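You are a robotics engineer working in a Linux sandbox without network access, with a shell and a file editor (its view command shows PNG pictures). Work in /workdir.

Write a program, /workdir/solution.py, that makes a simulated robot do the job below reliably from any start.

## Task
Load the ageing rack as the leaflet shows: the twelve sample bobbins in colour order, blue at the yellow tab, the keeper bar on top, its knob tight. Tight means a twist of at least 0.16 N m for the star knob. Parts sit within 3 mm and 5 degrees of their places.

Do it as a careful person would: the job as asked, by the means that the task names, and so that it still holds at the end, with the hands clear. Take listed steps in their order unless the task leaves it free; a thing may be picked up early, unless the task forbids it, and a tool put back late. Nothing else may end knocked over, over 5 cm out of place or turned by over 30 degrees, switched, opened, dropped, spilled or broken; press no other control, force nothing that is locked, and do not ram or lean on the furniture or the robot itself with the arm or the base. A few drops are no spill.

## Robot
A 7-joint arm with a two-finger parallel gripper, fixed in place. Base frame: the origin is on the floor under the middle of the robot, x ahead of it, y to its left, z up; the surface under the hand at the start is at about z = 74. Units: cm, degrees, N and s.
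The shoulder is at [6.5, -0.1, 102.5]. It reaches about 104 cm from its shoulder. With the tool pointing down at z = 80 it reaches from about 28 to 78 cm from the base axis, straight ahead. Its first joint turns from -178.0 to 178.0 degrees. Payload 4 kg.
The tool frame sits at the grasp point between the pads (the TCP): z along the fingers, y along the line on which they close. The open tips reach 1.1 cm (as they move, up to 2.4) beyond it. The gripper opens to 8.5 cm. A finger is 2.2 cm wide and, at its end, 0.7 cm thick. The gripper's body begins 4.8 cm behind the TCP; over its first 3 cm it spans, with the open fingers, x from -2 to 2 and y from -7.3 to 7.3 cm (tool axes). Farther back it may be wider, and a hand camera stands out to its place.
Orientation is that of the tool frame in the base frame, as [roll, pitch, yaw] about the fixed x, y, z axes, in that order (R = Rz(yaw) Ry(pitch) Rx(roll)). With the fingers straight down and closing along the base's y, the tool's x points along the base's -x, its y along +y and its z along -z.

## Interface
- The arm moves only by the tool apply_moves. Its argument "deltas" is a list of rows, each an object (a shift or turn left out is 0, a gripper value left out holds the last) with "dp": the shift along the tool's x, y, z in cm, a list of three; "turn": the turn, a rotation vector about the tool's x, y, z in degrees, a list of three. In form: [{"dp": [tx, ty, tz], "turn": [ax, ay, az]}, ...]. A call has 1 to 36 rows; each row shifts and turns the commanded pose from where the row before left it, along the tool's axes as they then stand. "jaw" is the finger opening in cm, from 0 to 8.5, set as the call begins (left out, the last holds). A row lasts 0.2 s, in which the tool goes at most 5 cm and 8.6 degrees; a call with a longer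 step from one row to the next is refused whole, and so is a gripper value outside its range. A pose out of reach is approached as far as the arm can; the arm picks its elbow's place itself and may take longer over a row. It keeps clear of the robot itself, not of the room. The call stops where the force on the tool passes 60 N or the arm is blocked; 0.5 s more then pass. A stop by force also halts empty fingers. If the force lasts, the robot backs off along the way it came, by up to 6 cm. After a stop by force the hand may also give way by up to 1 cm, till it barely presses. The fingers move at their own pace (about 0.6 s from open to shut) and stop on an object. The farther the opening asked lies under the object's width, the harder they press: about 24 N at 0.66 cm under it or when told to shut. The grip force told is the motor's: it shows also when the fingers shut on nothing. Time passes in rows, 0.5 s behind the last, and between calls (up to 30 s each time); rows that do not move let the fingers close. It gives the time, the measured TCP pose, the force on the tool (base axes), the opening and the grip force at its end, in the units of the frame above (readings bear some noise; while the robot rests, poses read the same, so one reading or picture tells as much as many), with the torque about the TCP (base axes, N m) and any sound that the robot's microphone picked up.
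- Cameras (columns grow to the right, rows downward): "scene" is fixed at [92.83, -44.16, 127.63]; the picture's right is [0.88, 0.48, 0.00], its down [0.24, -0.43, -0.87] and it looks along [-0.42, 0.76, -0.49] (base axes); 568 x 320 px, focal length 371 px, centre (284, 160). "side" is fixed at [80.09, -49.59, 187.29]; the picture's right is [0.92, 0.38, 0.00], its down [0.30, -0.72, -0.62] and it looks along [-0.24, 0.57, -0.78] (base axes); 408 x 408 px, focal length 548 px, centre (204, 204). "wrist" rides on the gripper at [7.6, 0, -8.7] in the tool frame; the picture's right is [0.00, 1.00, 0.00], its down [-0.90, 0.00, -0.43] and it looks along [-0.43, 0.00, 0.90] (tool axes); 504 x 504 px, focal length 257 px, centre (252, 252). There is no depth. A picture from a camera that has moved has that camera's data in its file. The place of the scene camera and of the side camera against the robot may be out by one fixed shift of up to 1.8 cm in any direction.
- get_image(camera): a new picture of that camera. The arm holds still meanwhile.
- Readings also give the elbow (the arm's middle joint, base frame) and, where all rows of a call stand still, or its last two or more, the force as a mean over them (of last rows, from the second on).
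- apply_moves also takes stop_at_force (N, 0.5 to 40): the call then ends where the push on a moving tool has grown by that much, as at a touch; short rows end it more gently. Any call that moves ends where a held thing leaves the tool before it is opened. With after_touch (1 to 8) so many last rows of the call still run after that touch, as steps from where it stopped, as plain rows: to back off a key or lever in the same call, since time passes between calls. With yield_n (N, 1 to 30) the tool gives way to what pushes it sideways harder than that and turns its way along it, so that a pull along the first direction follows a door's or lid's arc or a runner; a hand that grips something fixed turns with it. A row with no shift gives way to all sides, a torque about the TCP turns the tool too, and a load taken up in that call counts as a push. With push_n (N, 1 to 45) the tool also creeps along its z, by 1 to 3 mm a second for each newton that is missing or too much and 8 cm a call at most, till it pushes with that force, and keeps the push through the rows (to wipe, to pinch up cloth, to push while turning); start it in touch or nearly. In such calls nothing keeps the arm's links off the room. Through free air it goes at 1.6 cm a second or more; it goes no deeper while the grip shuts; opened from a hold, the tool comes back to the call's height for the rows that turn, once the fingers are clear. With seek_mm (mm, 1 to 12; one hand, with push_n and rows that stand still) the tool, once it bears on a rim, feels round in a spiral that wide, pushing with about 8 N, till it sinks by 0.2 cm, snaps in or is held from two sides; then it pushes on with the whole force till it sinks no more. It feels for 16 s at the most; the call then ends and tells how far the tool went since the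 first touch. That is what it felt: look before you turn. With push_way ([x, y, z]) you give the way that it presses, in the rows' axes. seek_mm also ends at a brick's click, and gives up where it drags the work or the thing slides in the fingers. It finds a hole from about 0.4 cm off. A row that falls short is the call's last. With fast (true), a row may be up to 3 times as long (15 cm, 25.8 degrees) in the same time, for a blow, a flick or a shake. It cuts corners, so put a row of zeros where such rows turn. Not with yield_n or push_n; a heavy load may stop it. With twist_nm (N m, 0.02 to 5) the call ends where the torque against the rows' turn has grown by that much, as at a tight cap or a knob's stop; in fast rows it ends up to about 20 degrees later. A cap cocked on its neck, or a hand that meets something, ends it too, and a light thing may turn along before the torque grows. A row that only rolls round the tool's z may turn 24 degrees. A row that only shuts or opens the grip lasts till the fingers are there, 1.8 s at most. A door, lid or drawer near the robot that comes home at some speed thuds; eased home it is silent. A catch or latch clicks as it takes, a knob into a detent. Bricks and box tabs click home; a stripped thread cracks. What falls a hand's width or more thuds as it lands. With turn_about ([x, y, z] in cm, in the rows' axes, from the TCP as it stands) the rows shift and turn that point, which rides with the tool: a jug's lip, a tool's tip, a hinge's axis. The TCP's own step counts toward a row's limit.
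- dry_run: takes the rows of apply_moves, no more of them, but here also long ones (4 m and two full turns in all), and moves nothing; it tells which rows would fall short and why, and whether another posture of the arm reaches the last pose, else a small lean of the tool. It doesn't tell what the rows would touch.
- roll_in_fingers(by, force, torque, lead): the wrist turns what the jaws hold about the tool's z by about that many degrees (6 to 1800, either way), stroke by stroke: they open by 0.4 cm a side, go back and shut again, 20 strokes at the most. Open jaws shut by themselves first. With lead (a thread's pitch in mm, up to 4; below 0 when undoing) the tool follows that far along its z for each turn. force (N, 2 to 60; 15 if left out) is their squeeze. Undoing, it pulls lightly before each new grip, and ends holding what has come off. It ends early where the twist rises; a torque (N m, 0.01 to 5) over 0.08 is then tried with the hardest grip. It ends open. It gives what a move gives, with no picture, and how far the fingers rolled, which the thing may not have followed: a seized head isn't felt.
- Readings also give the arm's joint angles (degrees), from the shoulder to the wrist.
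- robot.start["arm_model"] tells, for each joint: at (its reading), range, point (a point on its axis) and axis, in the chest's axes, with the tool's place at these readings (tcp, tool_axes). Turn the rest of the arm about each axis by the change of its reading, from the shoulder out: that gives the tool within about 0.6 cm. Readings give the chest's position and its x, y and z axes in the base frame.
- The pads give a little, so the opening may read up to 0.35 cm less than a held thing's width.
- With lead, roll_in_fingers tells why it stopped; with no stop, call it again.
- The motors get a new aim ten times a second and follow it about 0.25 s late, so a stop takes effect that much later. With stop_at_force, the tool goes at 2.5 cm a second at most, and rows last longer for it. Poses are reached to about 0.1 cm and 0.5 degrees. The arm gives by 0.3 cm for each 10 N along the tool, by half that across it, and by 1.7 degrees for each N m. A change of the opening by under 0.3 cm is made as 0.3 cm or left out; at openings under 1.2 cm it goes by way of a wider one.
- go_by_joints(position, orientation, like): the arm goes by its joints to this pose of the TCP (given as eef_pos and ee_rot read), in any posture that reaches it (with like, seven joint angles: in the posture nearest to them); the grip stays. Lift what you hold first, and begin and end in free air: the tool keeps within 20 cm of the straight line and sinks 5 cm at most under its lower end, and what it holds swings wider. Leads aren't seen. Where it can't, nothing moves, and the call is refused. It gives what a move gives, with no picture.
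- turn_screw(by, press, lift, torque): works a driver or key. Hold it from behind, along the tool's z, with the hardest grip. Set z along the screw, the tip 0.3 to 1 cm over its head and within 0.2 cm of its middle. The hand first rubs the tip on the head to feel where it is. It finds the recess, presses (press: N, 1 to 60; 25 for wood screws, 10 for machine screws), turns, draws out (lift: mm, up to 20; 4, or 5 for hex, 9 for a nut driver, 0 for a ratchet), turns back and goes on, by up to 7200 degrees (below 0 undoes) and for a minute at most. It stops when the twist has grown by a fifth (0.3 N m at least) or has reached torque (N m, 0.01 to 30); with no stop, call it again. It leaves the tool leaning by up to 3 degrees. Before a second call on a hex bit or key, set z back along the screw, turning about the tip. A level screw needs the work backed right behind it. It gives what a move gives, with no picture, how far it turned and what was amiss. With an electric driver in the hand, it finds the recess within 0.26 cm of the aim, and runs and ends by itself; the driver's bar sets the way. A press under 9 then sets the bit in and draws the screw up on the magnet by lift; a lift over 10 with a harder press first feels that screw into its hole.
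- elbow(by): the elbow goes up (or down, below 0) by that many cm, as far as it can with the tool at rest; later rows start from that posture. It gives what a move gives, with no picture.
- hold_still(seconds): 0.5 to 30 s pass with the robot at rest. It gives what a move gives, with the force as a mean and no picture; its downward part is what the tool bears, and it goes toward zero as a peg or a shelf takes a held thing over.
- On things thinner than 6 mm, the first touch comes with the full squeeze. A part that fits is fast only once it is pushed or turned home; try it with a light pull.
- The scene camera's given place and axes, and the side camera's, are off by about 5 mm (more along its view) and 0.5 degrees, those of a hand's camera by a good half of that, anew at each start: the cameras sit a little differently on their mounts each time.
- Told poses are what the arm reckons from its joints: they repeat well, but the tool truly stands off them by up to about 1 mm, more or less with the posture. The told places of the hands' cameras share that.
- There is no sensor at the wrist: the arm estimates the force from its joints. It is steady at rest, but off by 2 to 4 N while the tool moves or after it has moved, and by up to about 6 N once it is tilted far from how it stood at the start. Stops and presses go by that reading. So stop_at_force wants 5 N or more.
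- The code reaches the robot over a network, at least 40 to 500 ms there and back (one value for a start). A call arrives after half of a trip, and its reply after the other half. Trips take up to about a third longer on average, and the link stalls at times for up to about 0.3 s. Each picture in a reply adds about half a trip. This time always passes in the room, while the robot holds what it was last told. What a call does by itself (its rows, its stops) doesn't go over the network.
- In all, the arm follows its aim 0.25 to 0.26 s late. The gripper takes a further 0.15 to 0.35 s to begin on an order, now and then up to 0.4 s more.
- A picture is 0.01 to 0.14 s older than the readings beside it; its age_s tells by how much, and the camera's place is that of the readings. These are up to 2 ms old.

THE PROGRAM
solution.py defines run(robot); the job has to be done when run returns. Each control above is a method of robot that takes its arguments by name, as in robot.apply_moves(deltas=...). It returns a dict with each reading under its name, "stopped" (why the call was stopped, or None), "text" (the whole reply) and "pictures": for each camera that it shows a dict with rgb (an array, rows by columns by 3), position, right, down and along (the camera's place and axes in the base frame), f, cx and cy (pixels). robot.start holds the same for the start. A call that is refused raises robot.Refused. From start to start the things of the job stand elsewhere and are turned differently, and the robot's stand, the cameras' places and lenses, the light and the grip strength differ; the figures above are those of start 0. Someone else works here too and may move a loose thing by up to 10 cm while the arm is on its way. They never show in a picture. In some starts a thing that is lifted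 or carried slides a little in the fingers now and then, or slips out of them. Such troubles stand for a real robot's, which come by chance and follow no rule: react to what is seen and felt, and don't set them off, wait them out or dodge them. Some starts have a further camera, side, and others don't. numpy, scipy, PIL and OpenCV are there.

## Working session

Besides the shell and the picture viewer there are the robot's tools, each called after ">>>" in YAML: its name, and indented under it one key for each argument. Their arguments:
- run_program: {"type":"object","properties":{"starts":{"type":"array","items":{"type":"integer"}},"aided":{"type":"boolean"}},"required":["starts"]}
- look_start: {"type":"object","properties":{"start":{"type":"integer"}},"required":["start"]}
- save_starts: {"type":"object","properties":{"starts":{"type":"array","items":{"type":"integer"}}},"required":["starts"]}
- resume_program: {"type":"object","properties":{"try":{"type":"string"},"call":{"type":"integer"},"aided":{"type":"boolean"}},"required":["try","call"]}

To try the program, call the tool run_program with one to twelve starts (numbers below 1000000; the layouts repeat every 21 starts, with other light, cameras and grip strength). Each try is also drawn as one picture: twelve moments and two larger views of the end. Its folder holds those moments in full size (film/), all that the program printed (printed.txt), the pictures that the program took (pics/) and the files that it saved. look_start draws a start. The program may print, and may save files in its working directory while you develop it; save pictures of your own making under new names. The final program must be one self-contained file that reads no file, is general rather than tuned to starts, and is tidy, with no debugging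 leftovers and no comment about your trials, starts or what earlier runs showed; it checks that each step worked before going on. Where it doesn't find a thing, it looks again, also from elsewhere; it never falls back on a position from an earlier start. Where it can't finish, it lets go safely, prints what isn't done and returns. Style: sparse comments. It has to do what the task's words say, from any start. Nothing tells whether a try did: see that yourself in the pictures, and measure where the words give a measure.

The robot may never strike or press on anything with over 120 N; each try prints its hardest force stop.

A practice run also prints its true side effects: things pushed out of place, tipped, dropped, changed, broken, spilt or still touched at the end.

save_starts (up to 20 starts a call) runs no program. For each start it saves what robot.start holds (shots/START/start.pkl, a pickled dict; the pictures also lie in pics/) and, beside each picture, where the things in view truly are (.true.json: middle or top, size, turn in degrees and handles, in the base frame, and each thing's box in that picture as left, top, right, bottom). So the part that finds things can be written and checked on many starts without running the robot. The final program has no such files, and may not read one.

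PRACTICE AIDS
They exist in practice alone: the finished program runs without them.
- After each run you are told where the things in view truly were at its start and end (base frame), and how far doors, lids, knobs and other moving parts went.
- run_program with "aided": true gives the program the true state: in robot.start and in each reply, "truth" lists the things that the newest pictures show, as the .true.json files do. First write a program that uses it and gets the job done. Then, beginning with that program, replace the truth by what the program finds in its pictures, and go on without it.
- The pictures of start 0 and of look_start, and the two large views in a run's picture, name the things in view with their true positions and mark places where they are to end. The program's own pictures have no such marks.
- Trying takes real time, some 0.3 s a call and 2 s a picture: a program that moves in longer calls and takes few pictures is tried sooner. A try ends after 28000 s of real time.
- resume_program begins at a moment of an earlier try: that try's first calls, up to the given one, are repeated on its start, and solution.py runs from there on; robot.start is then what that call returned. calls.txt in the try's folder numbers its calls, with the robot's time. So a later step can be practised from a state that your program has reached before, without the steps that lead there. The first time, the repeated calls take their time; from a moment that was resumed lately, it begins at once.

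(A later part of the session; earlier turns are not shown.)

View /workdir/runs/040_start84/film.png

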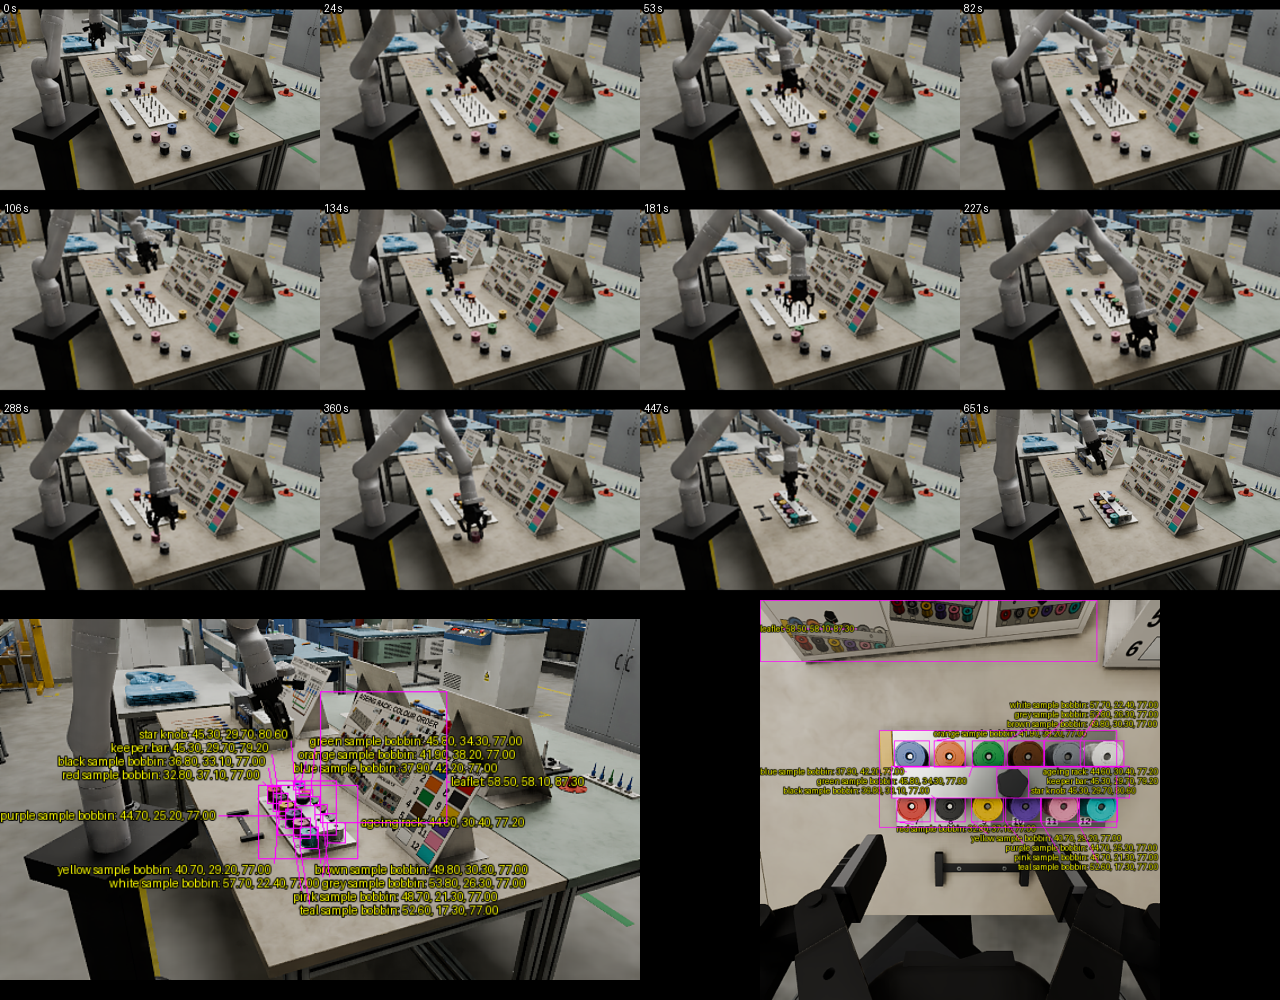

